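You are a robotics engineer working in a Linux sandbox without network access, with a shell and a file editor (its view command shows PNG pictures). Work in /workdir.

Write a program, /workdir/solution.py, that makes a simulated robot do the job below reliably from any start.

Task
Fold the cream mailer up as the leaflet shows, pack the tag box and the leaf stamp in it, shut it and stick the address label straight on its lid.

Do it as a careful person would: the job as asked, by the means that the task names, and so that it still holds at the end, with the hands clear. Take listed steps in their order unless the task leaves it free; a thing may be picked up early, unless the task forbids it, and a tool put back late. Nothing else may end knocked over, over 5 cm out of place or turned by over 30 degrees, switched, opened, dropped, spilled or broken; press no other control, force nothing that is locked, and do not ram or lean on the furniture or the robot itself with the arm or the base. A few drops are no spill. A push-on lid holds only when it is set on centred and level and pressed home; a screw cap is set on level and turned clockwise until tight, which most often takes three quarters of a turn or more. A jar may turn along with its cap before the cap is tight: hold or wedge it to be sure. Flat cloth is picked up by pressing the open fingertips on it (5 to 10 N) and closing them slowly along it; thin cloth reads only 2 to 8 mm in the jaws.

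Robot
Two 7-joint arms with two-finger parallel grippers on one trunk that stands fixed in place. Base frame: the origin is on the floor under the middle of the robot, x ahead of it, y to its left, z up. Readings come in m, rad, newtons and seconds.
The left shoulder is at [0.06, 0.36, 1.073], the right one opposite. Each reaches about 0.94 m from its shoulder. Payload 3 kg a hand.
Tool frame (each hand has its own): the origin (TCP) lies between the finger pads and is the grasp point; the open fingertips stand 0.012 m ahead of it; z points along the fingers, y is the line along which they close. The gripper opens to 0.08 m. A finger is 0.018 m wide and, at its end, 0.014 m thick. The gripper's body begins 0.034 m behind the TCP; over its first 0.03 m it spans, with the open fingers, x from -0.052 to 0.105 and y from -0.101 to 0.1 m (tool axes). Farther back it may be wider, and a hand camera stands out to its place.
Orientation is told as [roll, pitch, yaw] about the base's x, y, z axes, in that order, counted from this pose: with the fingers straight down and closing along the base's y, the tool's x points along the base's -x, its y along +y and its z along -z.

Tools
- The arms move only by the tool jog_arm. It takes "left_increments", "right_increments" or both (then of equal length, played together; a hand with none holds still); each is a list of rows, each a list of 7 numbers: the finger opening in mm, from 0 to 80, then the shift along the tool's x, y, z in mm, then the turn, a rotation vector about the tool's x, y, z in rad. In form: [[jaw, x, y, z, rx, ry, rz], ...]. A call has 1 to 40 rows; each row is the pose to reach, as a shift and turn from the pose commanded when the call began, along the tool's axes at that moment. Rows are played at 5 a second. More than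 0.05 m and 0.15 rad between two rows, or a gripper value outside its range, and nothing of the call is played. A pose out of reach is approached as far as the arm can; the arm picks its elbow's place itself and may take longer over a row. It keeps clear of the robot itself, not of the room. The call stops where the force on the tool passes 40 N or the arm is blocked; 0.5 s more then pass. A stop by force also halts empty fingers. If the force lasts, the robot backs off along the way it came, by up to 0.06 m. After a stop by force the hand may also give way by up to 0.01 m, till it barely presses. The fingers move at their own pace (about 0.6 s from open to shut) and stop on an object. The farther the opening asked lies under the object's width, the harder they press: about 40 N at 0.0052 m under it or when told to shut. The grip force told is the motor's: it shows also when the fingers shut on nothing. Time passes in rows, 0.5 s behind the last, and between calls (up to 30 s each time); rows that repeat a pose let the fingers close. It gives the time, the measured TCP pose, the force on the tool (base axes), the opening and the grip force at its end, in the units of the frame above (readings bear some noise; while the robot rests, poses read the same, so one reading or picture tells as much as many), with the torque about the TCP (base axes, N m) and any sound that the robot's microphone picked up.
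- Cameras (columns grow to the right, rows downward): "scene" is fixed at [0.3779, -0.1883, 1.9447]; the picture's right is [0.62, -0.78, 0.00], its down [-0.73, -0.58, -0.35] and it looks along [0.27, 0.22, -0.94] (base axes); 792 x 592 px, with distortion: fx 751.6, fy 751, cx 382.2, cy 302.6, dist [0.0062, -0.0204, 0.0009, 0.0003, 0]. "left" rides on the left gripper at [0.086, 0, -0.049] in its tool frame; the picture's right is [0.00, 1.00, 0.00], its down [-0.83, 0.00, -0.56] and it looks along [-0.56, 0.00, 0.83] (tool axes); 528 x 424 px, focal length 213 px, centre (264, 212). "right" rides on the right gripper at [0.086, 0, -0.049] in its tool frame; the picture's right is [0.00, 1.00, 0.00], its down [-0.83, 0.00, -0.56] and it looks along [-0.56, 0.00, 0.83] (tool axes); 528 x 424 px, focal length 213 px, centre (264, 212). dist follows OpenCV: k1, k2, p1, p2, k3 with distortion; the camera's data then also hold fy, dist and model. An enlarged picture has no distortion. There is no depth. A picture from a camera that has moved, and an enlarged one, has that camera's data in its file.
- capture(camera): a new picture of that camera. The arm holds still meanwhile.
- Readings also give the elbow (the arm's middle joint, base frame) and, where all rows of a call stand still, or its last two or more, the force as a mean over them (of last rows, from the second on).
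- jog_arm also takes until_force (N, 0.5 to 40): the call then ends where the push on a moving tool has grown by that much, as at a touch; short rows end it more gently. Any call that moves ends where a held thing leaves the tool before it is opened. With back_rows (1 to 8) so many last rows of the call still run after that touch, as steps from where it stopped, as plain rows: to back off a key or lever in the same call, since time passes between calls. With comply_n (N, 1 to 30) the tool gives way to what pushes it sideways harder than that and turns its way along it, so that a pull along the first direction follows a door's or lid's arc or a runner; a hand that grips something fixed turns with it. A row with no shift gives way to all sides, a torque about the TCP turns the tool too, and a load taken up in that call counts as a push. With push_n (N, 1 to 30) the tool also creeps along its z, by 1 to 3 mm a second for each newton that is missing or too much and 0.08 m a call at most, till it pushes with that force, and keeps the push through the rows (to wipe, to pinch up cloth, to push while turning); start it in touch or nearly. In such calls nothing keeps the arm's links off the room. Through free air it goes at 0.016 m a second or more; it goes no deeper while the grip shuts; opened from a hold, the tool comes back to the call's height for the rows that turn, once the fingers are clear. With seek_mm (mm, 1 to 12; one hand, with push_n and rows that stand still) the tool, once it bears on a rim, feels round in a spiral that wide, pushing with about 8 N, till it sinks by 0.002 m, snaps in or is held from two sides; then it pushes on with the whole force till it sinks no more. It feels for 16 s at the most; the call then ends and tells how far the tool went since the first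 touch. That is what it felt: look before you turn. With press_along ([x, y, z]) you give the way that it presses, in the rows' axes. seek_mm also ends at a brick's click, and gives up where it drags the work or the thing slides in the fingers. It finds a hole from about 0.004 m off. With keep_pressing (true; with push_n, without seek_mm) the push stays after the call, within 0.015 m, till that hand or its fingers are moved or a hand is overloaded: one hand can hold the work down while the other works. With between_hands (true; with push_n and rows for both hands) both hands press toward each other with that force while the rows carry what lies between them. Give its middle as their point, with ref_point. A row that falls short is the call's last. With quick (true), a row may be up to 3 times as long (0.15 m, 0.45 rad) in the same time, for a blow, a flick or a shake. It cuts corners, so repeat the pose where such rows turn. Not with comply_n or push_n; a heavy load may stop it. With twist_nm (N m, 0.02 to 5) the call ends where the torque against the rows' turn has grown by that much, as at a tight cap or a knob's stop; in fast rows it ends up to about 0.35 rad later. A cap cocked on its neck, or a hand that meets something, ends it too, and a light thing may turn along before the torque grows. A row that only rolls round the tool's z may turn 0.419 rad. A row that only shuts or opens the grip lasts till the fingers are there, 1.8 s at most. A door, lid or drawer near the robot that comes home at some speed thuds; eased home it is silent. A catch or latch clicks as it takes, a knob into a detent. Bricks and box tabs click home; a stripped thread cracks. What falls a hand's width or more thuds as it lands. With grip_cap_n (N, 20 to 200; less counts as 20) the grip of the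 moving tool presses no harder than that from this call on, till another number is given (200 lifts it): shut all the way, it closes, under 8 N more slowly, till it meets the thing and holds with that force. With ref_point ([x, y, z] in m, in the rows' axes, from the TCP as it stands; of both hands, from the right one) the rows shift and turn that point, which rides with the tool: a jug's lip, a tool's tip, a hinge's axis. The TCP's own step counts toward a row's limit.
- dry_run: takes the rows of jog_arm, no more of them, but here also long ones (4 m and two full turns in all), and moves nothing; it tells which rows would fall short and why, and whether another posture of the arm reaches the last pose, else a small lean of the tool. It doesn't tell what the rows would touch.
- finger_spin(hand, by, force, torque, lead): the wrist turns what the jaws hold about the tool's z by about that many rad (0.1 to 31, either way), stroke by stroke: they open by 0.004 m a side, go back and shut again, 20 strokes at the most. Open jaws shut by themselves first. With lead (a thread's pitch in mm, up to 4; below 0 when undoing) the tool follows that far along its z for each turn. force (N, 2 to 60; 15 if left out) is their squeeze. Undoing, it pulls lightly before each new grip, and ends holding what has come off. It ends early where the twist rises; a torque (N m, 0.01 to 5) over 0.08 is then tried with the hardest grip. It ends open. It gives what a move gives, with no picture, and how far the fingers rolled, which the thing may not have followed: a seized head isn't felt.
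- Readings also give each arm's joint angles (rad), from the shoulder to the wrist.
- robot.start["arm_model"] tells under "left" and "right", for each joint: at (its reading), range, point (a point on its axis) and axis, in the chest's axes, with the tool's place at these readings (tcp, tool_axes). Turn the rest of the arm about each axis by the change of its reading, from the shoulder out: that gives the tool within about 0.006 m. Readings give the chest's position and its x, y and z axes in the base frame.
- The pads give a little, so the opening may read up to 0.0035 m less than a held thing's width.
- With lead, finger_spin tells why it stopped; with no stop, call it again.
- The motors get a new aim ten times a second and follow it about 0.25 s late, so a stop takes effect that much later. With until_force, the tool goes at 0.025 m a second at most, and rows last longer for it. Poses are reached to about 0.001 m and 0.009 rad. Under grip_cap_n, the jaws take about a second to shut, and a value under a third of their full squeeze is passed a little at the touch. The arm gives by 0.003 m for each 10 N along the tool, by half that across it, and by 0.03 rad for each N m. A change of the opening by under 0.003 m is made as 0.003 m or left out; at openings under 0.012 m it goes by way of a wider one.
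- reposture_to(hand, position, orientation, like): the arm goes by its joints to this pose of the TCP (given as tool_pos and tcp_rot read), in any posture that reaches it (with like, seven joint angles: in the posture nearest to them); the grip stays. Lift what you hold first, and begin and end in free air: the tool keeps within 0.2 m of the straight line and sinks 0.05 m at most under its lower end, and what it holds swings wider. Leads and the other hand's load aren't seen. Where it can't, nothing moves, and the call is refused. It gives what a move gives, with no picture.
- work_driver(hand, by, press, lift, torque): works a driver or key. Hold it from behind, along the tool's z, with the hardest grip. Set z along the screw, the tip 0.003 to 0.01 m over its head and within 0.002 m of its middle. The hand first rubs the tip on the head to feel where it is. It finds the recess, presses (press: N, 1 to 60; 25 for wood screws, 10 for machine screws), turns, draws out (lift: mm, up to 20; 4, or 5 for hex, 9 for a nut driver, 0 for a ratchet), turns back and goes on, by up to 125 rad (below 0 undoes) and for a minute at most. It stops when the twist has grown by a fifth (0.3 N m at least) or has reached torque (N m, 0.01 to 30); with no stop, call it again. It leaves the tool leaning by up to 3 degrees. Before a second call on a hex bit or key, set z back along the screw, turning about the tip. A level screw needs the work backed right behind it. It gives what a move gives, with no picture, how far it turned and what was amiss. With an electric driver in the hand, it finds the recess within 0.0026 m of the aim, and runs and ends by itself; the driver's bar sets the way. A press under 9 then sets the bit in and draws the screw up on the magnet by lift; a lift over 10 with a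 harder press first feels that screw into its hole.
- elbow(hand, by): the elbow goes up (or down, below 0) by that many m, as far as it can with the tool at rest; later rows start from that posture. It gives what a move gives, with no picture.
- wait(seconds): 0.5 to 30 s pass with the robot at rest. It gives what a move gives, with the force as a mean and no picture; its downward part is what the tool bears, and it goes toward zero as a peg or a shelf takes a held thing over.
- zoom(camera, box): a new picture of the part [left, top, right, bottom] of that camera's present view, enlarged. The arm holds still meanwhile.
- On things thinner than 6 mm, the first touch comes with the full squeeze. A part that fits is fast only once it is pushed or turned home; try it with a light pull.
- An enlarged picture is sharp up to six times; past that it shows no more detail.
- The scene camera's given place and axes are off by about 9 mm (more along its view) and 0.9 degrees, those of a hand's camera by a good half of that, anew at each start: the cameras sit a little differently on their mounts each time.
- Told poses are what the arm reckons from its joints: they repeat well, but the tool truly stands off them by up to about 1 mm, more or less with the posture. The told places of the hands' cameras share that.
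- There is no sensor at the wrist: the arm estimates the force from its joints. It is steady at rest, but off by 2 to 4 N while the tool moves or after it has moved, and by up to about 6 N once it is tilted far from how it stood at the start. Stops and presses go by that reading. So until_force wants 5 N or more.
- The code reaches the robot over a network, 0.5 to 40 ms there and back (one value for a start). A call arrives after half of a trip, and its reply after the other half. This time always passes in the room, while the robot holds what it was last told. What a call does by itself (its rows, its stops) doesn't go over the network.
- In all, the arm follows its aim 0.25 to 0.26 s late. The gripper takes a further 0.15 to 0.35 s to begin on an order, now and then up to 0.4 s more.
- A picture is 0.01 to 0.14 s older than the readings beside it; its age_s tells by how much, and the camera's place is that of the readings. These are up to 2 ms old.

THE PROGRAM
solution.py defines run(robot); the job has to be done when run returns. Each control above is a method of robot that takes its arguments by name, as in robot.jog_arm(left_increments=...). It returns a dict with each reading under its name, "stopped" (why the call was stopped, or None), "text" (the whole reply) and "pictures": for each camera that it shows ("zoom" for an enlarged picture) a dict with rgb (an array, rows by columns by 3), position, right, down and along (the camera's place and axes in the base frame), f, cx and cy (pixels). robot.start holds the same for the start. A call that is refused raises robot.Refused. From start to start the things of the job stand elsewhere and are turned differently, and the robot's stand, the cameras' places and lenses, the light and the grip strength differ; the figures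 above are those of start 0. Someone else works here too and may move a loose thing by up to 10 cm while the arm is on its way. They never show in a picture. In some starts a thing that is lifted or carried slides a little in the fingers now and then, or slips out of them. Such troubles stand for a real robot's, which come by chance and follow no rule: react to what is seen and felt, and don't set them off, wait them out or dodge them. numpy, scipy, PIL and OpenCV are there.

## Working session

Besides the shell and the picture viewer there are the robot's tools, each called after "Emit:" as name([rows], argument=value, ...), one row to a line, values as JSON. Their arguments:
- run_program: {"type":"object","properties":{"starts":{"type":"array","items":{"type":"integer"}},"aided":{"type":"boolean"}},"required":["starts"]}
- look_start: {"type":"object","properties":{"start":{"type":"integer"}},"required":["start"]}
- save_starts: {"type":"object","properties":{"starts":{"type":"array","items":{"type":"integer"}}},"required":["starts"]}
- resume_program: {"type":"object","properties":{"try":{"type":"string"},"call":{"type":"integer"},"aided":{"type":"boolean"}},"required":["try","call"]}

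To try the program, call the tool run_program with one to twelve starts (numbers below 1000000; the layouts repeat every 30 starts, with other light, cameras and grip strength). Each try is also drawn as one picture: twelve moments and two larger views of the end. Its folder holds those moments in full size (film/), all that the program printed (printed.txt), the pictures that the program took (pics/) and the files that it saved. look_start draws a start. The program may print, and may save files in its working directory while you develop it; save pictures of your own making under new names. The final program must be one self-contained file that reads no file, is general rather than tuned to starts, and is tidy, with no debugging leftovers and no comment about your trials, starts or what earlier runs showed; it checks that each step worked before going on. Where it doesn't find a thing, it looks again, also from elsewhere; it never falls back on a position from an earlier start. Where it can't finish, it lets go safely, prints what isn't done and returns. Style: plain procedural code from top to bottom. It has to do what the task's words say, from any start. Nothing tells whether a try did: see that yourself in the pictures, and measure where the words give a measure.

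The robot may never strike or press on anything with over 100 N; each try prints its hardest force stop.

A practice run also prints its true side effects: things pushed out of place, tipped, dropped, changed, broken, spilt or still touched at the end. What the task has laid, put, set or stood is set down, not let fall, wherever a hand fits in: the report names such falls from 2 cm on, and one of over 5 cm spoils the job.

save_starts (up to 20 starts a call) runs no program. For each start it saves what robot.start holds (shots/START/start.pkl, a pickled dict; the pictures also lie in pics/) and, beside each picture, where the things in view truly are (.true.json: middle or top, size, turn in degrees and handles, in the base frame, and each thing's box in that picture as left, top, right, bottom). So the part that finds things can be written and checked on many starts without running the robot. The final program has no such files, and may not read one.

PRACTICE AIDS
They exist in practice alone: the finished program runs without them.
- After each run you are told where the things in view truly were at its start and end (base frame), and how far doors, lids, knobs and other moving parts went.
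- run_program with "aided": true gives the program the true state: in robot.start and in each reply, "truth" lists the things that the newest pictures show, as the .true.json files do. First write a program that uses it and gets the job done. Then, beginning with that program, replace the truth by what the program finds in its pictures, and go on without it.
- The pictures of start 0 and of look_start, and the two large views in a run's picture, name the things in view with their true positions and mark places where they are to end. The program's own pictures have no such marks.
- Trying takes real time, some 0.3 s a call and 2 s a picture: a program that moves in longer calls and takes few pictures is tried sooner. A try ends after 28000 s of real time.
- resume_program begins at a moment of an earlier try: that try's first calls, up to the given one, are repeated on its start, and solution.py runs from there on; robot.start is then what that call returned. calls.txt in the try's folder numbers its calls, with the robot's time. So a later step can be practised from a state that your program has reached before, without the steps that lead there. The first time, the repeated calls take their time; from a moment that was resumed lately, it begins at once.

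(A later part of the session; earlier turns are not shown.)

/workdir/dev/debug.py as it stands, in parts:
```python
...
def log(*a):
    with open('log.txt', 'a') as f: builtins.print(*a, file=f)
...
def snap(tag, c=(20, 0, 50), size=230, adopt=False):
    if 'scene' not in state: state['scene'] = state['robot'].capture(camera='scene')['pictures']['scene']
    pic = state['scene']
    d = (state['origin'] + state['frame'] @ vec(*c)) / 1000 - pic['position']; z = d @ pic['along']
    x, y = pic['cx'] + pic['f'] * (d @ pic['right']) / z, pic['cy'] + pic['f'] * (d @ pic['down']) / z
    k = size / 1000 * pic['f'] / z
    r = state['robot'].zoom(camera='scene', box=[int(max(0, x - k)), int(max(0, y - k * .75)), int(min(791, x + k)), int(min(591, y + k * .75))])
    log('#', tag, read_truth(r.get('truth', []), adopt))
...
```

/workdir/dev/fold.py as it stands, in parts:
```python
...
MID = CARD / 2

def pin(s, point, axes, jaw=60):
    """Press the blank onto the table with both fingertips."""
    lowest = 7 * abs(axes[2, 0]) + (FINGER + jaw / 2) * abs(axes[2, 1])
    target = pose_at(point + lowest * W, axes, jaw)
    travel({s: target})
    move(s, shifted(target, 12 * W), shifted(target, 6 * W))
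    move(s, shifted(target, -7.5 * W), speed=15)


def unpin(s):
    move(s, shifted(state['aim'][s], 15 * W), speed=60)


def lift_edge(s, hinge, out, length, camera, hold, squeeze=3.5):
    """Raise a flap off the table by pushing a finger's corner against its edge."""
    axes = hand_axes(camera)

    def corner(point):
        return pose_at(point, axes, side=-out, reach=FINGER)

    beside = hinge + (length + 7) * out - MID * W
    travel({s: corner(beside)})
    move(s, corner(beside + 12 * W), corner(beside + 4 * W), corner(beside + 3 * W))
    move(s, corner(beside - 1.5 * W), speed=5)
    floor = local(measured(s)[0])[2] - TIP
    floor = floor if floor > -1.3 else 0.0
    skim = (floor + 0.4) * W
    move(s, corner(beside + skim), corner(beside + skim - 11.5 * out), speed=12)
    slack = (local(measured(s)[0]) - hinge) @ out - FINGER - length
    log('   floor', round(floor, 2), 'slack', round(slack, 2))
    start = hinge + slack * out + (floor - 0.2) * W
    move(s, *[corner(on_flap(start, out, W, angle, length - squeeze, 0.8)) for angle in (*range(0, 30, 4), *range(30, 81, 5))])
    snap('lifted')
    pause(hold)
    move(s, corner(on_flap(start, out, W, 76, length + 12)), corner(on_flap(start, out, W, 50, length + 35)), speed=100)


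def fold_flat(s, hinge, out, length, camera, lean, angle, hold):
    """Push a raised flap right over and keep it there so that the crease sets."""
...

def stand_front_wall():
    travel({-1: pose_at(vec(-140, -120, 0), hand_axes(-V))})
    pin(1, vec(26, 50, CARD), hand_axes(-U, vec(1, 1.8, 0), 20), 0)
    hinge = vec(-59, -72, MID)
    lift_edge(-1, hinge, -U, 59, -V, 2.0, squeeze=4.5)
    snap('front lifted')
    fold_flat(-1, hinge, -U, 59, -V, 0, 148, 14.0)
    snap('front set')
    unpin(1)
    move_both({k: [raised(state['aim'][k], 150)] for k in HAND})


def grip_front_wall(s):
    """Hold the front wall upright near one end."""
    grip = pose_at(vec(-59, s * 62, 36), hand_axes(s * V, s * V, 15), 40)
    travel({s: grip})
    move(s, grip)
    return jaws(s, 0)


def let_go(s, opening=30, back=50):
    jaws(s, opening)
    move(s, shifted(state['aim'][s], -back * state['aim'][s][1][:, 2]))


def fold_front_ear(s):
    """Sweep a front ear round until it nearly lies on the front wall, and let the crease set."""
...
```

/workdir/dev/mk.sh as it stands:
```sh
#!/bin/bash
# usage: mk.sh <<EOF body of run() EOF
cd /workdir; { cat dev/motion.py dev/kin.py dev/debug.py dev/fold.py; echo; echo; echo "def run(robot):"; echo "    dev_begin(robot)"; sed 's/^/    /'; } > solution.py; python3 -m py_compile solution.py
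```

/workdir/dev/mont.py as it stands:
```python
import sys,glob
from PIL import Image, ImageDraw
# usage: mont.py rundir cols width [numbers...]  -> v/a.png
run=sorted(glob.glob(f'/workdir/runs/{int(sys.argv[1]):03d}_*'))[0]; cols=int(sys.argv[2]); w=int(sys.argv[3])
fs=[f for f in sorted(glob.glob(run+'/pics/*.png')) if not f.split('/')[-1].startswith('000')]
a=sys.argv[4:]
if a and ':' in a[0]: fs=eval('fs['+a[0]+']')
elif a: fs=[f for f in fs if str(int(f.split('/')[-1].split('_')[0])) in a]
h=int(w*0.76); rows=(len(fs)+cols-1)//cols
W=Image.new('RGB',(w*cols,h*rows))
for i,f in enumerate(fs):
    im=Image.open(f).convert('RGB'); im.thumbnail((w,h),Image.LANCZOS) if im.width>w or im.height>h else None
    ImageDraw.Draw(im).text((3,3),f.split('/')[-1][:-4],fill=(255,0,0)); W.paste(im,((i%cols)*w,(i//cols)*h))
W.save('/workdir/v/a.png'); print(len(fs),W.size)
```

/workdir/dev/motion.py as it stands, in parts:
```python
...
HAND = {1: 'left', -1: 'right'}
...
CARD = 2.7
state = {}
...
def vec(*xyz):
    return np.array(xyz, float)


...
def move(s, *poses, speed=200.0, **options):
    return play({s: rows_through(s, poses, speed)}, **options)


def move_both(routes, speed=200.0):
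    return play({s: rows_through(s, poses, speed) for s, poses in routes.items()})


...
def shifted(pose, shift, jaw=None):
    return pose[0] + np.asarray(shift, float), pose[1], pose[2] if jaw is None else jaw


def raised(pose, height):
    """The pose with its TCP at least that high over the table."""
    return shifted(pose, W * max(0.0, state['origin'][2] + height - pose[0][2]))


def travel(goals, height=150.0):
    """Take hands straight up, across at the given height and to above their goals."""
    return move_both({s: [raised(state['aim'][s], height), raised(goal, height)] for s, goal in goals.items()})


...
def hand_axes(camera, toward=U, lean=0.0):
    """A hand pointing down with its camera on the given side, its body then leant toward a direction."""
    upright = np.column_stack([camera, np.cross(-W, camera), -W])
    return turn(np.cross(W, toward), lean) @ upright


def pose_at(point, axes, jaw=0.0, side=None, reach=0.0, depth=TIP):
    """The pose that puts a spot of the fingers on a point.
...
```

Emit:
resume_program(try="024_start2", call=64, aided=true)

```text
start 2: the program ran to its end; ended at 232 s after 52 calls; force stops 0; side effects: none; picture: runs/025_start2/film.png
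truly, at the start (base frame, m): cream mailer middle [0.508, 0.133, 0.741], turned -90.0 degrees; tag box middle [0.445, -0.241, 0.757], turned 5.0 degrees; cream mailer inside top [0.512, 0.133, 0.743], turned -90.0 degrees; leaf stamp middle [0.454, -0.341, 0.758], turned -81.0 degrees; address label middle [0.58, -0.279, 0.824], turned -85.0 degrees; label feeder middle [0.63, -0.275, 0.786], turned -85.0 degrees; brown project board middle [0.544, -0.283, 0.744], turned -85.0 degrees; cream mailer right outer wall middle [0.508, 0.01, 0.741], turned to -0.0 degrees (shut 90.0, open 0.0); cream mailer back wall middle [0.597, 0.132, 0.741], turned to -0.0 degrees (shut 90.0, open 0.0); cream mailer front wall middle [0.42, 0.133, 0.741], turned to 0.0 degrees (shut 90.0, open 0.0); cream mailer right wall top middle [0.508, -0.023, 0.741], turned to 0.0 degrees (shut 90.0, open 0.0); cream mailer right back ear middle [0.595, 0.016, 0.741], turned to 0.0 degrees (shut 90.0, open 0.0); cream mailer right front ear middle [0.421, 0.017, 0.741], turned to -0.0 degrees (shut 90.0, open 0.0); cream mailer right inner wall middle [0.508, -0.055, 0.741], turned to 0.0 degrees (shut 90.0, open 0.0); cream mailer left outer wall middle [0.509, 0.256, 0.741], turned to -0.0 degrees (shut 90.0, open 0.0); cream mailer lid middle [0.684, 0.132, 0.741], turned to -0.0 degrees (shut 90.0, open 0.0)
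truly, at the end (base frame, m): cream mailer middle [0.514, 0.133, 0.741], turned -89.0 degrees; tag box middle [0.445, -0.241, 0.757], turned 5.0 degrees; cream mailer inside top [0.518, 0.133, 0.743], turned -89.0 degrees; address label middle [0.58, -0.279, 0.824], turned -85.0 degrees; cream mailer right front ear middle [0.429, 0.014, 0.742], turned to 0.0 degrees (shut 90.0, open 0.0); cream mailer right outer wall middle [0.517, 0.01, 0.742], turned to 0.1 degrees (shut 90.0, open 0.0); cream mailer front wall middle [0.425, 0.13, 0.742], turned to 0.0 degrees (shut 90.0, open 0.0); cream mailer right wall top middle [0.518, -0.023, 0.742], turned to 1.1 degrees (shut 90.0, open 0.0); cream mailer right inner wall middle [0.518, -0.048, 0.761], turned to 40.8 degrees (shut 90.0, open 0.0); cream mailer left inner wall middle [0.509, 0.314, 0.761], turned to 39.0 degrees (shut 90.0, open 0.0); cream mailer left outer wall middle [0.51, 0.256, 0.742], turned to 0.1 degrees (shut 90.0, open 0.0); cream mailer left wall top middle [0.51, 0.288, 0.742], turned to 1.4 degrees (shut 90.0, open 0.0); cream mailer left front ear middle [0.423, 0.246, 0.742], turned to 0.0 degrees (shut 90.0, open 0.0); cream mailer right back ear middle [0.603, 0.045, 0.768], turned to 89.9 degrees (shut 90.0, open 0.0); cream mailer left back ear middle [0.598, 0.224, 0.768], turned to 90.5 degrees (shut 90.0, open 0.0); cream mailer back wall middle [0.602, 0.135, 0.741], turned to 0.0 degrees (shut 90.0, open 0.0)
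truly, parts that move: cream mailer right outer wall turns from 90 (shut) to 0 (open) degrees: -0 at the start, -0.1 to 0.1 on the way, 0.1 at the end; cream mailer back wall turns from 90 (shut) to 0 (open) degrees: -0 at the start, -0 to -0 on the way, 0 at the end; cream mailer front wall turns from 90 (shut) to 0 (open) degrees: 0 at the start, 0 to 0 on the way, 0 at the end; cream mailer right wall top turns from 90 (shut) to 0 (open) degrees: 0 at the start, 0 to 8.1 on the way, 1.1 at the end; cream mailer right back ear turns from 90 (shut) to 0 (open) degrees: 0 at the start, 0 to 151.7 on the way, 89.9 at the end; cream mailer right front ear turns from 90 (shut) to 0 (open) degrees: -0 at the start, -0 to -0 on the way, 0 at the end; cream mailer right inner wall turns from 90 (shut) to 0 (open) degrees: 0 at the start, 0 to 74.5 on the way, 40.8 at the end; cream mailer left outer wall turns from 90 (shut) to 0 (open) degrees: -0 at the start, -0.1 to 0.2 on the way, 0.1 at the end
```

```bash
cd /workdir; cat runs/025*/log.txt | cut -c1-200; python3 dev/mont.py 25 4 400 -12:
```

```text
# begin d[0. 0.] dyaw 0.0 z0 tilt 0 Lbe=91 Li=39 Rbe=90 Ri=41
  t127 R[-140 -120  150] sw1/0.8,0.5,-2.0 sw2/-0.1,0.6,-0.6 arms226(1.9,2.9)
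  t130 L[ 29  53 150] sw1/0.5,0.8,-0.1 sw2/-0.1,0.6,-0.6 arms256(1.9,2.9)
  t132 L[29 53 25] sw4/0.6,0.5,-0.2 sw2/-0.1,0.6,-0.6 arms246(1.8,3.6)
  t133 L[29 53 17] e[ 0.8 -1.   5.4] F[-5  0 16] sw4/0.6,0.5,-0.3 sw2/-0.1,0.6,-0.6 arms245(1.8,3.7)
  t134 R[-140  -73  149] sw4/0.6,0.5,-0.3 sw3/-0.1,0.6,-0.6 arms199(1.7,3.5)
  t136 R[-140  -72   14] sw4/0.6,0.5,-0.3 sw3/-0.2,0.3,-0.5 arms205(1.9,2.9)
  t138 R[-139  -73   12] e[-0.1 -0.8  1.8] F[1 1 8] sw4/0.6,0.5,-0.3 sw3/-0.2,0.3,-0.5 arms206(1.9,2.9)
  t140 R[-129  -73   12] e[-1.4 -0.8 -0.2] F[-3 -1  2] sw4/0.6,0.5,-0.3 sw4/-0.2,0.3,-0.5 arms200(1.9,2.9)
   floor 0.3 slack -3.09
  t144 R[-81 -72  67] sw4/0.6,0.5,-0.3 sw4/-0.2,0.5,-0.6 arms179(1.9,3.3)
# lifted d[5. 0.] dyaw 1.8 z0 tilt 0 Lbe=90 Li=39 Ri=41
  t148 R[-131  -73   86] sw4/0.6,0.5,-0.3 sw4/-0.2,0.5,-0.5 arms198(1.7,2.9)
# front lifted d[5. 0.] dyaw 1.3 z0 tilt 0 Lbe=90 Li=39 Rbe=90
  t149 R[-138  -73   27] sw4/0.6,0.5,-0.3 sw3/-0.2,0.4,-0.5 arms203(1.9,2.9)
  t154 R[-38 -72  37] sw4/0.6,0.5,-0.3 sw4/-0.2,0.5,-0.7 arms169(1.9,3.1)
# flat d[5. 0.] dyaw 1.8 z0 tilt 0 Lbe=90 Li=39 Ri=41
  t170 R[-103  -72   88] sw4/0.6,0.5,-0.3 sw4/-0.1,0.5,-0.6 arms187(1.9,3.3)
# front set d[4. 0.] dyaw 1.8 z0 tilt 0 Lbe=90 Li=39 Rbe=90
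  t171 L[29 53 26] sw4/0.6,0.5,-0.2 sw4/-0.1,0.5,-0.6 arms186(1.9,3.3)
  t173 L[ 28  53 150] R[-102  -72  150] F[4 1 3] sw1/0.5,0.8,-0.1 sw3/-0.1,0.6,-0.6 arms197(1.9,2.9)
# F d[4. 0.] dyaw 1.8 z0 tilt 0 Lbe=90 Li=39 Rbe=90 Ri=41
  t174 R[ -60 -150  150] sw1/0.5,0.8,-0.1 sw2/-0.1,0.6,-0.9 arms255(3.9,3.9)
  t177 L[-59  64 149] j40.0 sw-0/0.6,0.5,-1.7 sw2/-0.1,0.6,-0.8 arms241(3.9,3.9)
  t178 L[-58  64  48] j40.0 sw5/0.9,0.2,-2.0 sw2/-0.1,0.6,-0.8 arms246(1.9,3.9)
  t180 L[-58  64  47] sw5/0.9,0.2,-2.0 sw2/-0.1,0.6,-0.8 arms245(1.9,3.9)
0.0
  t181 R[ -88 -132  150] sw5/0.9,0.2,-2.0 sw3/0.2,0.4,-1.0 arms238(1.9,3.9)
  t183 R[ -89 -133   44] sw5/0.9,0.2,-2.0 sw6/0.2,0.2,-1.1 arms244(3.9,3.9)
  t187 R[-27 -68  45] sw5/0.9,0.2,-2.0 sw5/0.1,0.3,-1.0 arms179(3.9,3.9)
# ear flat d[0. 0.] dyaw 0.0 z0 tilt 0 Li=39 Rbe=90 Ri=41
  t201 R[ -32 -118  150] e[-1.4 -0.8 -0.4] F[3 3 0] sw5/0.9,0.2,-2.0 sw3/0.2,0.5,-1.0 arms243(2.1,3.9)
# ear d[0. 0.] dyaw 0.0 z0 tilt 0 Lbe=90 Li=39 Ri=41
  t202 L[-58  64  47] j30.1 sw5/0.9,0.2,-2.0 sw3/0.2,0.5,-1.0 arms242(2.1,3.9)
  t203 L[-59  78  96] j30.1 sw2/0.7,0.3,-1.9 sw3/0.2,0.5,-1.0 arms247(3.9,3.9)
# free d[0. 0.] dyaw 0.0 z0 tilt 0 Lbe=90 Li=39 Rbe=90 Ri=41
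  t205 L[-60 150 149] sw-1/0.0,0.5,-1.4 sw3/0.2,0.5,-1.0 arms286(3.9,3.9)
  t207 R[-60 -66 150] j40.0 sw-1/0.0,0.5,-1.4 sw5/0.2,0.4,-1.0 arms241(3.9,3.9)
  t208 R[-60 -65  48] j40.0 sw-1/0.0,0.5,-1.4 sw9/0.2,0.2,-1.1 arms260(3.9,3.6)
  t209 R[-61 -66  47] e[-1.6 -0.7 -0.2] sw-1/0.0,0.5,-1.4 sw9/0.2,0.2,-1.1 arms261(3.9,3.6)
0.0
  t210 L[-88 132 149] sw-1/0.4,0.5,-1.7 sw9/0.2,0.2,-1.1 arms261(3.9,3.6)
  t212 L[-88 132  44] sw3/0.9,0.2,-2.1 sw9/0.2,0.2,-1.1 arms242(3.9,3.9)
  t215 L[-25  67  44] sw2/0.6,0.2,-1.8 sw9/0.2,0.2,-1.1 arms179(3.9,3.9)
# ear flat d[0. 0.] dyaw 0.0 z0 tilt 0 Lbe=90 Li=39 Ri=41
  t230 L[-30 118 149] sw-0/0.4,0.5,-1.6 sw9/0.2,0.2,-1.1 arms247(3.9,3.6)
# ear d[0. 0.] dyaw 0.0 z0 tilt 0 Li=39 Rbe=90 Ri=41
  t231 R[-60 -65  47] j30.1 sw-0/0.4,0.5,-1.6 sw9/0.2,0.2,-1.1 arms248(3.9,3.6)
  t232 R[-60 -79  96] e[-1.4 -1.1 -0.1] j30.1 sw-0/0.4,0.5,-1.6 sw7/0.2,0.3,-1.1 arms249(3.9,3.9)
# free d[0. 0.] dyaw 0.0 z0 tilt 0 Lbe=90 Li=39 Rbe=90 Ri=41
12 (1600, 912)
```

View /workdir/v/a.png

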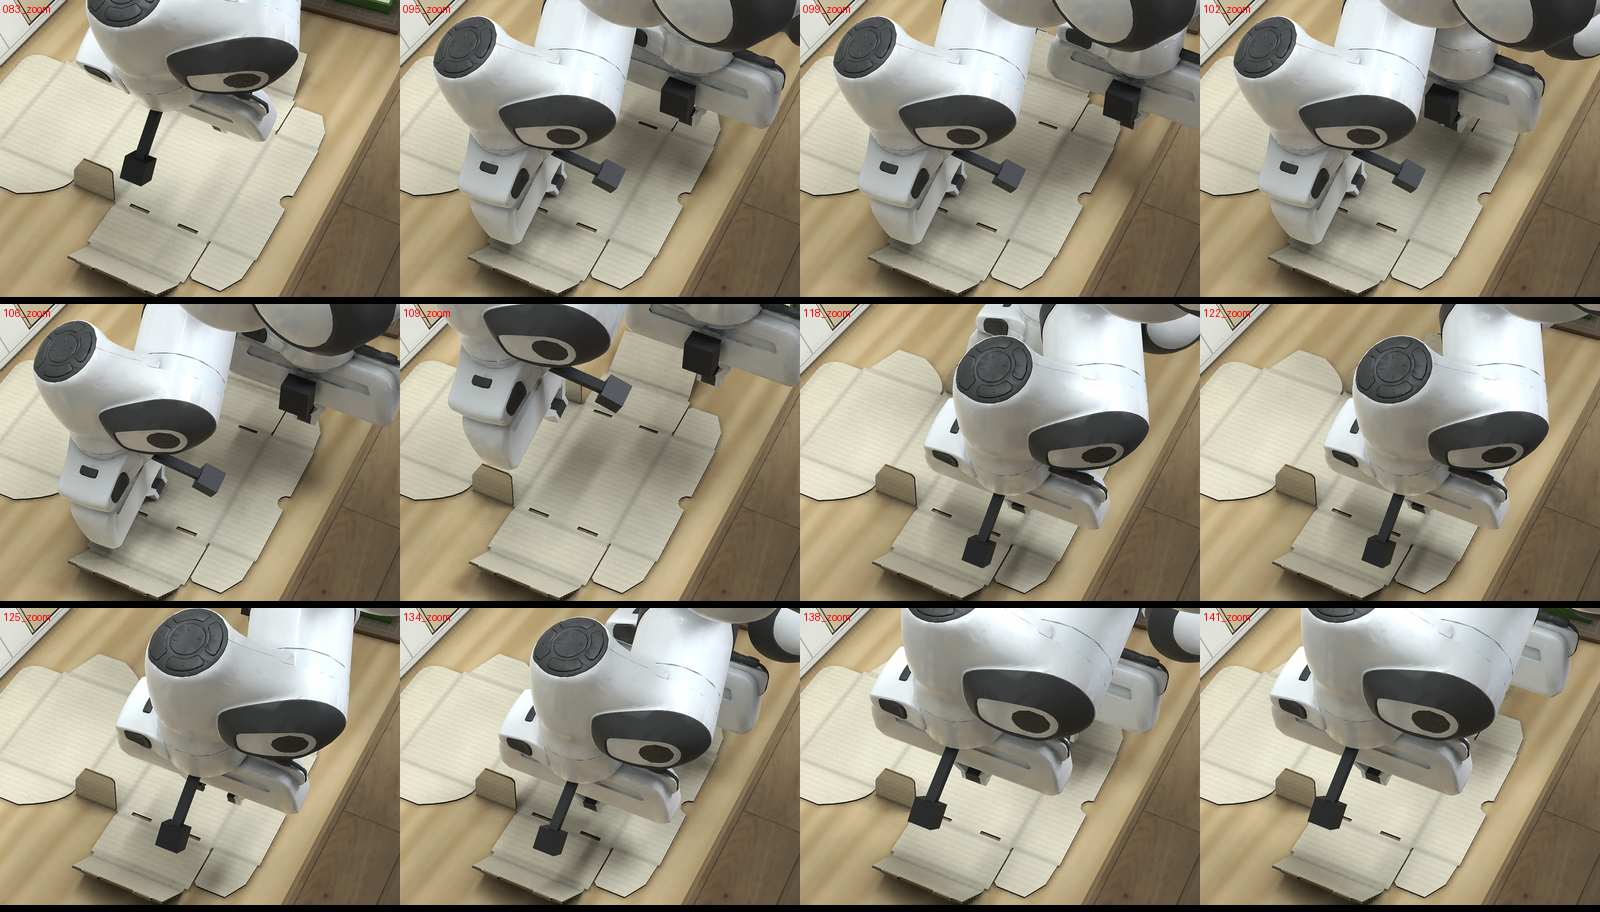

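```bash
cd /workdir; python3 - <<'E'
p='dev/fold.py'; s=open(p).read()
a=s.index("def stand_front_wall"); b=s.index("def grip_front_wall")
s=s[:a]+'''def stand_front_wall():
    travel({1: pose_at(vec(-140, 100, 0), hand_axes(V))})
    pin(-1, vec(25, -35, CARD), hand_axes(-V, -V, 25))
    lift_edge(1, vec(-59, 30, MID), -U, 59, V, 3.0, squeeze=4.5, top=70)
    snap('front lifted')
    unpin(-1)
    pin(-1, vec(85, -20, CARD), hand_axes(-V, -V, 15), 80, 40)
    fold_flat(1, vec(-59, 50, MID), -U, 59, V, 0, 148, 14.0)
    snap('front set')
    unpin(-1)
    move_both({k: [raised(state['aim'][k], 150)] for k in HAND})


'''+s[b:]
s=s.replace("def pin(s, point, axes, jaw=60):","def pin(s, point, axes, jaw=60, height=150):").replace("""    travel({s: target})
    move(s, shifted(target, 12""","""    travel({s: target}, height)
    move(s, shifted(target, 12""")
s=s.replace("hold, squeeze=3.5):","hold, squeeze=3.5, top=80):").replace("*range(30, 81, 5)","*range(30, top + 1, 5)").replace("out, W, 76, length + 12","out, W, top - 4, length + 12")
open(p,'w').write(s)
E
dev/mk.sh <<'E'
state['arm_log']=True
stand_front_wall()
snap('F', adopt=True)
assert state['true_angles']['F']>70
for s in (-1,1):
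    travel({s: pose_at(vec(-60, s*150, 0), hand_axes(s*V))})
    log(grip_front_wall(-s))
    fold_front_ear(s)
    snap('ear')
    let_go(-s)
    snap('free', adopt=True)
E
```

```text
(no output)
```

Emit:
resume_program(try="024_start2", call=64, aided=true)

```text
start 2: the program crashed; ended at 177 s after 28 calls; force stops 1, the hardest at 40 N; side effects: none; picture: runs/026_start2/film.png
truly, at the start (base frame, m): cream mailer middle [0.508, 0.133, 0.741], turned -90.0 degrees; tag box middle [0.445, -0.241, 0.757], turned 5.0 degrees; cream mailer inside top [0.512, 0.133, 0.743], turned -90.0 degrees; leaf stamp middle [0.454, -0.341, 0.758], turned -81.0 degrees; address label middle [0.58, -0.279, 0.824], turned -85.0 degrees; label feeder middle [0.63, -0.275, 0.786], turned -85.0 degrees; brown project board middle [0.544, -0.283, 0.744], turned -85.0 degrees; cream mailer right outer wall middle [0.508, 0.01, 0.741], turned to -0.0 degrees (shut 90.0, open 0.0); cream mailer back wall middle [0.597, 0.132, 0.741], turned to -0.0 degrees (shut 90.0, open 0.0); cream mailer front wall middle [0.42, 0.133, 0.741], turned to 0.0 degrees (shut 90.0, open 0.0); cream mailer right wall top middle [0.508, -0.023, 0.741], turned to 0.0 degrees (shut 90.0, open 0.0); cream mailer right back ear middle [0.595, 0.016, 0.741], turned to 0.0 degrees (shut 90.0, open 0.0); cream mailer right front ear middle [0.421, 0.017, 0.741], turned to -0.0 degrees (shut 90.0, open 0.0); cream mailer right inner wall middle [0.508, -0.055, 0.741], turned to 0.0 degrees (shut 90.0, open 0.0); cream mailer left outer wall middle [0.509, 0.256, 0.741], turned to -0.0 degrees (shut 90.0, open 0.0); cream mailer lid middle [0.684, 0.132, 0.741], turned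 to -0.0 degrees (shut 90.0, open 0.0)
truly, at the end (base frame, m): cream mailer middle [0.52, 0.134, 0.741], turned -91.0 degrees; tag box middle [0.445, -0.241, 0.757], turned 5.0 degrees; cream mailer inside top [0.524, 0.133, 0.743], turned -91.0 degrees; leaf stamp middle [0.454, -0.341, 0.758], turned -81.0 degrees; address label middle [0.58, -0.279, 0.824], turned -85.0 degrees; cream mailer right back ear middle [0.606, 0.042, 0.768], turned to 89.9 degrees (shut 90.0, open 0.0); cream mailer front wall middle [0.432, 0.135, 0.742], turned to 1.2 degrees (shut 90.0, open 0.0); cream mailer back wall middle [0.608, 0.132, 0.741], turned to -0.0 degrees (shut 90.0, open 0.0); cream mailer left front ear middle [0.434, 0.251, 0.742], turned to 0.0 degrees (shut 90.0, open 0.0); cream mailer left back ear middle [0.608, 0.222, 0.768], turned to 90.5 degrees (shut 90.0, open 0.0); cream mailer lid middle [0.695, 0.131, 0.742], turned to 0.0 degrees (shut 90.0, open 0.0); cream mailer left outer wall middle [0.521, 0.257, 0.741], turned to 0.0 degrees (shut 90.0, open 0.0); cream mailer right outer wall middle [0.518, 0.011, 0.742], turned to 0.0 degrees (shut 90.0, open 0.0); cream mailer right lid wing middle [0.695, 0.027, 0.742], turned to 0.0 degrees (shut 90.0, open 0.0); cream mailer left wall top middle [0.522, 0.289, 0.742], turned to 1.4 degrees (shut 90.0, open 0.0); cream mailer left inner wall middle [0.522, 0.315, 0.761], turned to 39.0 degrees (shut 90.0, open 0.0)
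truly, parts that move: cream mailer right outer wall turns from 90 (shut) to 0 (open) degrees: -0 at the start, -0 to -0 on the way, 0 at the end; cream mailer back wall turns from 90 (shut) to 0 (open) degrees: -0 at the start, -0 to -0 on the way, -0 at the end; cream mailer front wall turns from 90 (shut) to 0 (open) degrees: 0 at the start, 0 to 1.3 on the way, 1.2 at the end; cream mailer right wall top turns from 90 (shut) to 0 (open) degrees: 0 at the start, 0 to 1.1 on the way, 1.1 at the end; cream mailer right back ear turns from 90 (shut) to 0 (open) degrees: 0 at the start, 0 to 90 on the way, 89.9 at the end; cream mailer right front ear turns from 90 (shut) to 0 (open) degrees: -0 at the start, -0 to -0 on the way, 0 at the end; cream mailer right inner wall turns from 90 (shut) to 0 (open) degrees: 0 at the start, 0 to 41.2 on the way, 41 at the end; cream mailer left outer wall turns from 90 (shut) to 0 (open) degrees: -0 at the start, -0 to -0 on the way, 0 at the end
Traceback (most recent call last):
  File "solution.py", line 399, in run
    assert state['true_angles']['F']>70
           ^^^^^^^^^^^^^^^^^^^^^^^^^^^^
AssertionError
```

```bash
cd /workdir; cat runs/026*/log.txt | cut -c1-200 | sed 's/ sw[^ ]* sw[^ ]*//'
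```

```text
# begin d[0. 0.] dyaw 0.0 z0 tilt 0 Lbe=91 Li=39 Rbe=90 Ri=41
  t126 L[-139  100  149] arms359(3.9,3.9)
  t130 R[ 24 -41 149] j60.5 arms245(3.9,3.9)
  t131 R[ 24 -41  22] e[-1.4 -0.5 -0.4] j60.5 arms275(3.9,2.2)
  t133 R[ 24 -40  18] e[-0.9 -0.3  8.7] F[-4 -2 21] j60.5 arms275(3.9,2.2)
  t134 L[-139   29  150] arms212(3.9,1.9)
  t136 L[-138   30   15] arms198(3.9,3.9)
  t137 L[-138   30   13] e[ 1.1 -0.4  2.8] j9.9 arms197(3.9,3.9) stopped in row 5 (left hand): the force on the tool passed its limit at 40 N (the readings are from
  t139 L[-128   30   13] arms190(3.9,3.9)
   floor 1.3 slack -3.54
  t143 L[-89  30  64] arms169(3.9,3.9)
# lifted d[8. 0.] dyaw -0.6 z0 tilt 0 Lbe=90 Rbe=90 Ri=41
  t148 L[-130   30   86] arms201(3.9,1.9)
# front lifted d[8. 0.] dyaw -0.6 z0 tilt 0 Lbe=90 Rbe=90 Ri=41
  t148 R[ 25 -40  32] e[ 0.  -0.3  8.1] j60.5 arms202(3.9,3.9)
  t150 R[ 84 -23  48] e[-0.8 -0.3  8.2] j80.0 arms208(3.5,1.9)
  t151 R[ 84 -23  30] e[-0.6 -0.1  8.2] j80.0 arms208(3.7,1.9)
  t152 R[ 84 -23  17] e[-0.6 -0.   8.6] j80.0 arms207(3.7,1.9)
  t154 L[-138   50   27] arms227(3.3,1.9)
  t158 L[-39  50  36] arms160(3.9,3.9) GAP11
# flat d[9. 0.] dyaw -0.6 z0 tilt 0 Lbe=90 Li=39 Rbe=90
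  t175 L[-102   51   87] arms206(3.8,1.9)
# front set d[10.   1.1] dyaw -0.3 z0 tilt 0 Lbe=90 Rbe=90
  t176 R[ 84 -24  32] e[-0.6 -0.5  8.9] j80.0 arms207(3.7,1.9)
  t177 L[-101   50  149] R[ 84 -23 158] e[-1.1 -0.2  8. ] F[1 4 1] j80.0 arms208(3.1,1.9)
# F d[10.   1.1] dyaw -0.3 z0 tilt 0 Lbe=90 Li=39 Rbe=90
```

```bash
cd /workdir; ls; cat dev/mk.sh; cat dev/motion.py
```

```text
__pycache__
dev
pics
runs
shots
solution.py
start0
v
#!/bin/bash
# usage: mk.sh <<EOF body of run() EOF
cd /workdir; { cat dev/motion.py dev/kin.py dev/debug.py dev/fold.py; echo; echo; echo "def run(robot):"; echo "    dev_begin(robot)"; sed 's/^/    /'; } > solution.py; python3 -m py_compile solution.py
import numpy as np
from scipy.optimize import least_squares
from scipy.spatial.transform import Rotation

U, V, W = np.eye(3)
DOWNWARD = np.diag([-1.0, 1.0, -1.0])
HAND = {1: 'left', -1: 'right'}
TIP = 12.0
FINGER = 14.0
CARD = 2.7
state = {}


class Trouble(Exception):
    """A step that cannot be finished."""


def vec(*xyz):
    return np.array(xyz, float)


def unit(v):
    return np.asarray(v, float) / np.linalg.norm(v)


def turn(axis, degrees):
    return Rotation.from_rotvec(unit(axis) * np.radians(degrees)).as_matrix()


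def cos(degrees):
    return np.cos(np.radians(degrees))


def sin(degrees):
    return np.sin(np.radians(degrees))


# ---------------------------------------------------------------- arm motion
# Lengths are in mm. A pose is (TCP position, tool axes, jaw opening) in the base frame.

def begin(robot):
    state.update(robot=robot, reading=robot.start, aim={})
    state['arms'] = robot.start['arm_model']
    state['chest'] = 1000 * np.array(robot.start['chest position']), np.array(robot.start['chest axes']).T
    for s in HAND:
        state['aim'][s] = measured(s)


def measured(s):
    reading, hand = state['reading'], HAND[s]
    axes = Rotation.from_euler('xyz', reading[hand + '_tcp_rot']).as_matrix() @ DOWNWARD
    jaw = float(np.clip(1000 * reading[hand + '_gripper_width'], 0, 80))
    return 1000 * np.array(reading[hand + '_tool_pos']), axes, jaw


def force(s):
    return np.array(state['reading'][HAND[s] + '_ft_force'])


def as_row(s, pose):
    origin, axes, _ = state['aim'][s]
    shift = axes.T @ (pose[0] - origin)
    spin = Rotation.from_matrix(axes.T @ pose[1]).as_rotvec()
    return [float(x) for x in (pose[2], *shift, *spin)]


def rows_through(s, poses, speed=200.0):
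    """Poses five a second that lead from the present aim through the given ones."""
    rows, last = [], state['aim'][s]
    for pose in poses:
        spin = Rotation.from_matrix(last[1].T @ pose[1]).as_rotvec()
        count = max(np.linalg.norm(pose[0] - last[0]) / (speed / 5), np.linalg.norm(spin) / 0.14, 1)
        count = int(np.ceil(count - 1e-6))
        for k in np.arange(1, count + 1) / count:
            rows.append((last[0] + k * (pose[0] - last[0]), last[1] @ Rotation.from_rotvec(k * spin).as_matrix(), pose[2]))
        last = pose
    return rows


def play(paths, **options):
    """Play rows for one or both hands; return why the robot stopped early, or None."""
    count = max(len(rows) for rows in paths.values())
    paths = {s: rows + rows[-1:] * (count - len(rows)) for s, rows in paths.items()}
    for first in range(0, count, 40):
        batch = {s: rows[first:first + 40] for s, rows in paths.items()}
        increments = {HAND[s] + '_increments': [as_row(s, pose) for pose in rows] for s, rows in batch.items()}
        state['reading'] = state['robot'].jog_arm(**increments, **options)
        stopped = state['reading']['stopped']
        if not stopped and 'out of reach' in state['reading']['text']:
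            stopped = 'out of reach'
        for s, rows in batch.items():
            state['aim'][s] = (*measured(s)[:2], rows[-1][2]) if stopped else rows[-1]
        trace(batch)
        if stopped:
            return stopped
    return None


def move(s, *poses, speed=200.0, **options):
    return play({s: rows_through(s, poses, speed)}, **options)


def move_both(routes, speed=200.0):
    return play({s: rows_through(s, poses, speed) for s, poses in routes.items()})


def pause(seconds):
    state['reading'] = state['robot'].wait(seconds=seconds)


def elbow_up(s):
    state['reading'] = state['robot'].elbow(hand=HAND[s], by=0.1)
    trace({s: [state['aim'][s]]})


def jaws(s, opening, **options):
    move(s, *[(*state['aim'][s][:2], opening)] * 2, **options)
    return measured(s)[2]


def shifted(pose, shift, jaw=None):
    return pose[0] + np.asarray(shift, float), pose[1], pose[2] if jaw is None else jaw


def raised(pose, height):
    """The pose with its TCP at least that high over the table."""
    return shifted(pose, W * max(0.0, state['origin'][2] + height - pose[0][2]))


def travel(goals, height=150.0):
    """Take hands straight up, across at the given height and to above their goals."""
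    return move_both({s: [raised(state['aim'][s], height), raised(goal, height)] for s, goal in goals.items()})


# ---------------------------------------------------------------- poses in the mailer's frame
# u runs from the front wall to the lid, v to the left, w up; the origin is under the middle of the base.

def hand_axes(camera, toward=U, lean=0.0):
    """A hand pointing down with its camera on the given side, its body then leant toward a direction."""
    upright = np.column_stack([camera, np.cross(-W, camera), -W])
    return turn(np.cross(W, toward), lean) @ upright


def pose_at(point, axes, jaw=0.0, side=None, reach=0.0, depth=TIP):
    """The pose that puts a spot of the fingers on a point.

    The spot lies `depth` ahead of the TCP and `reach` from it along the jaws, toward `side`.
    """
    tcp = np.asarray(point, float) - depth * axes[:, 2]
    if side is not None:
        tcp = tcp - reach * axes[:, 1] * np.sign(axes[:, 1] @ side)
    return state['origin'] + state['frame'] @ tcp, state['frame'] @ axes, float(jaw)


def local(point):
    return state['frame'].T @ (point - state['origin'])


def on_flap(hinge, out, up, angle, radius, behind=0.0):
    """A point of a flap that is folded by `angle`, `behind` its middle plane on the outer side."""
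    return hinge + radius * (cos(angle) * out + sin(angle) * up) + behind * (sin(angle) * out - cos(angle) * up)
```

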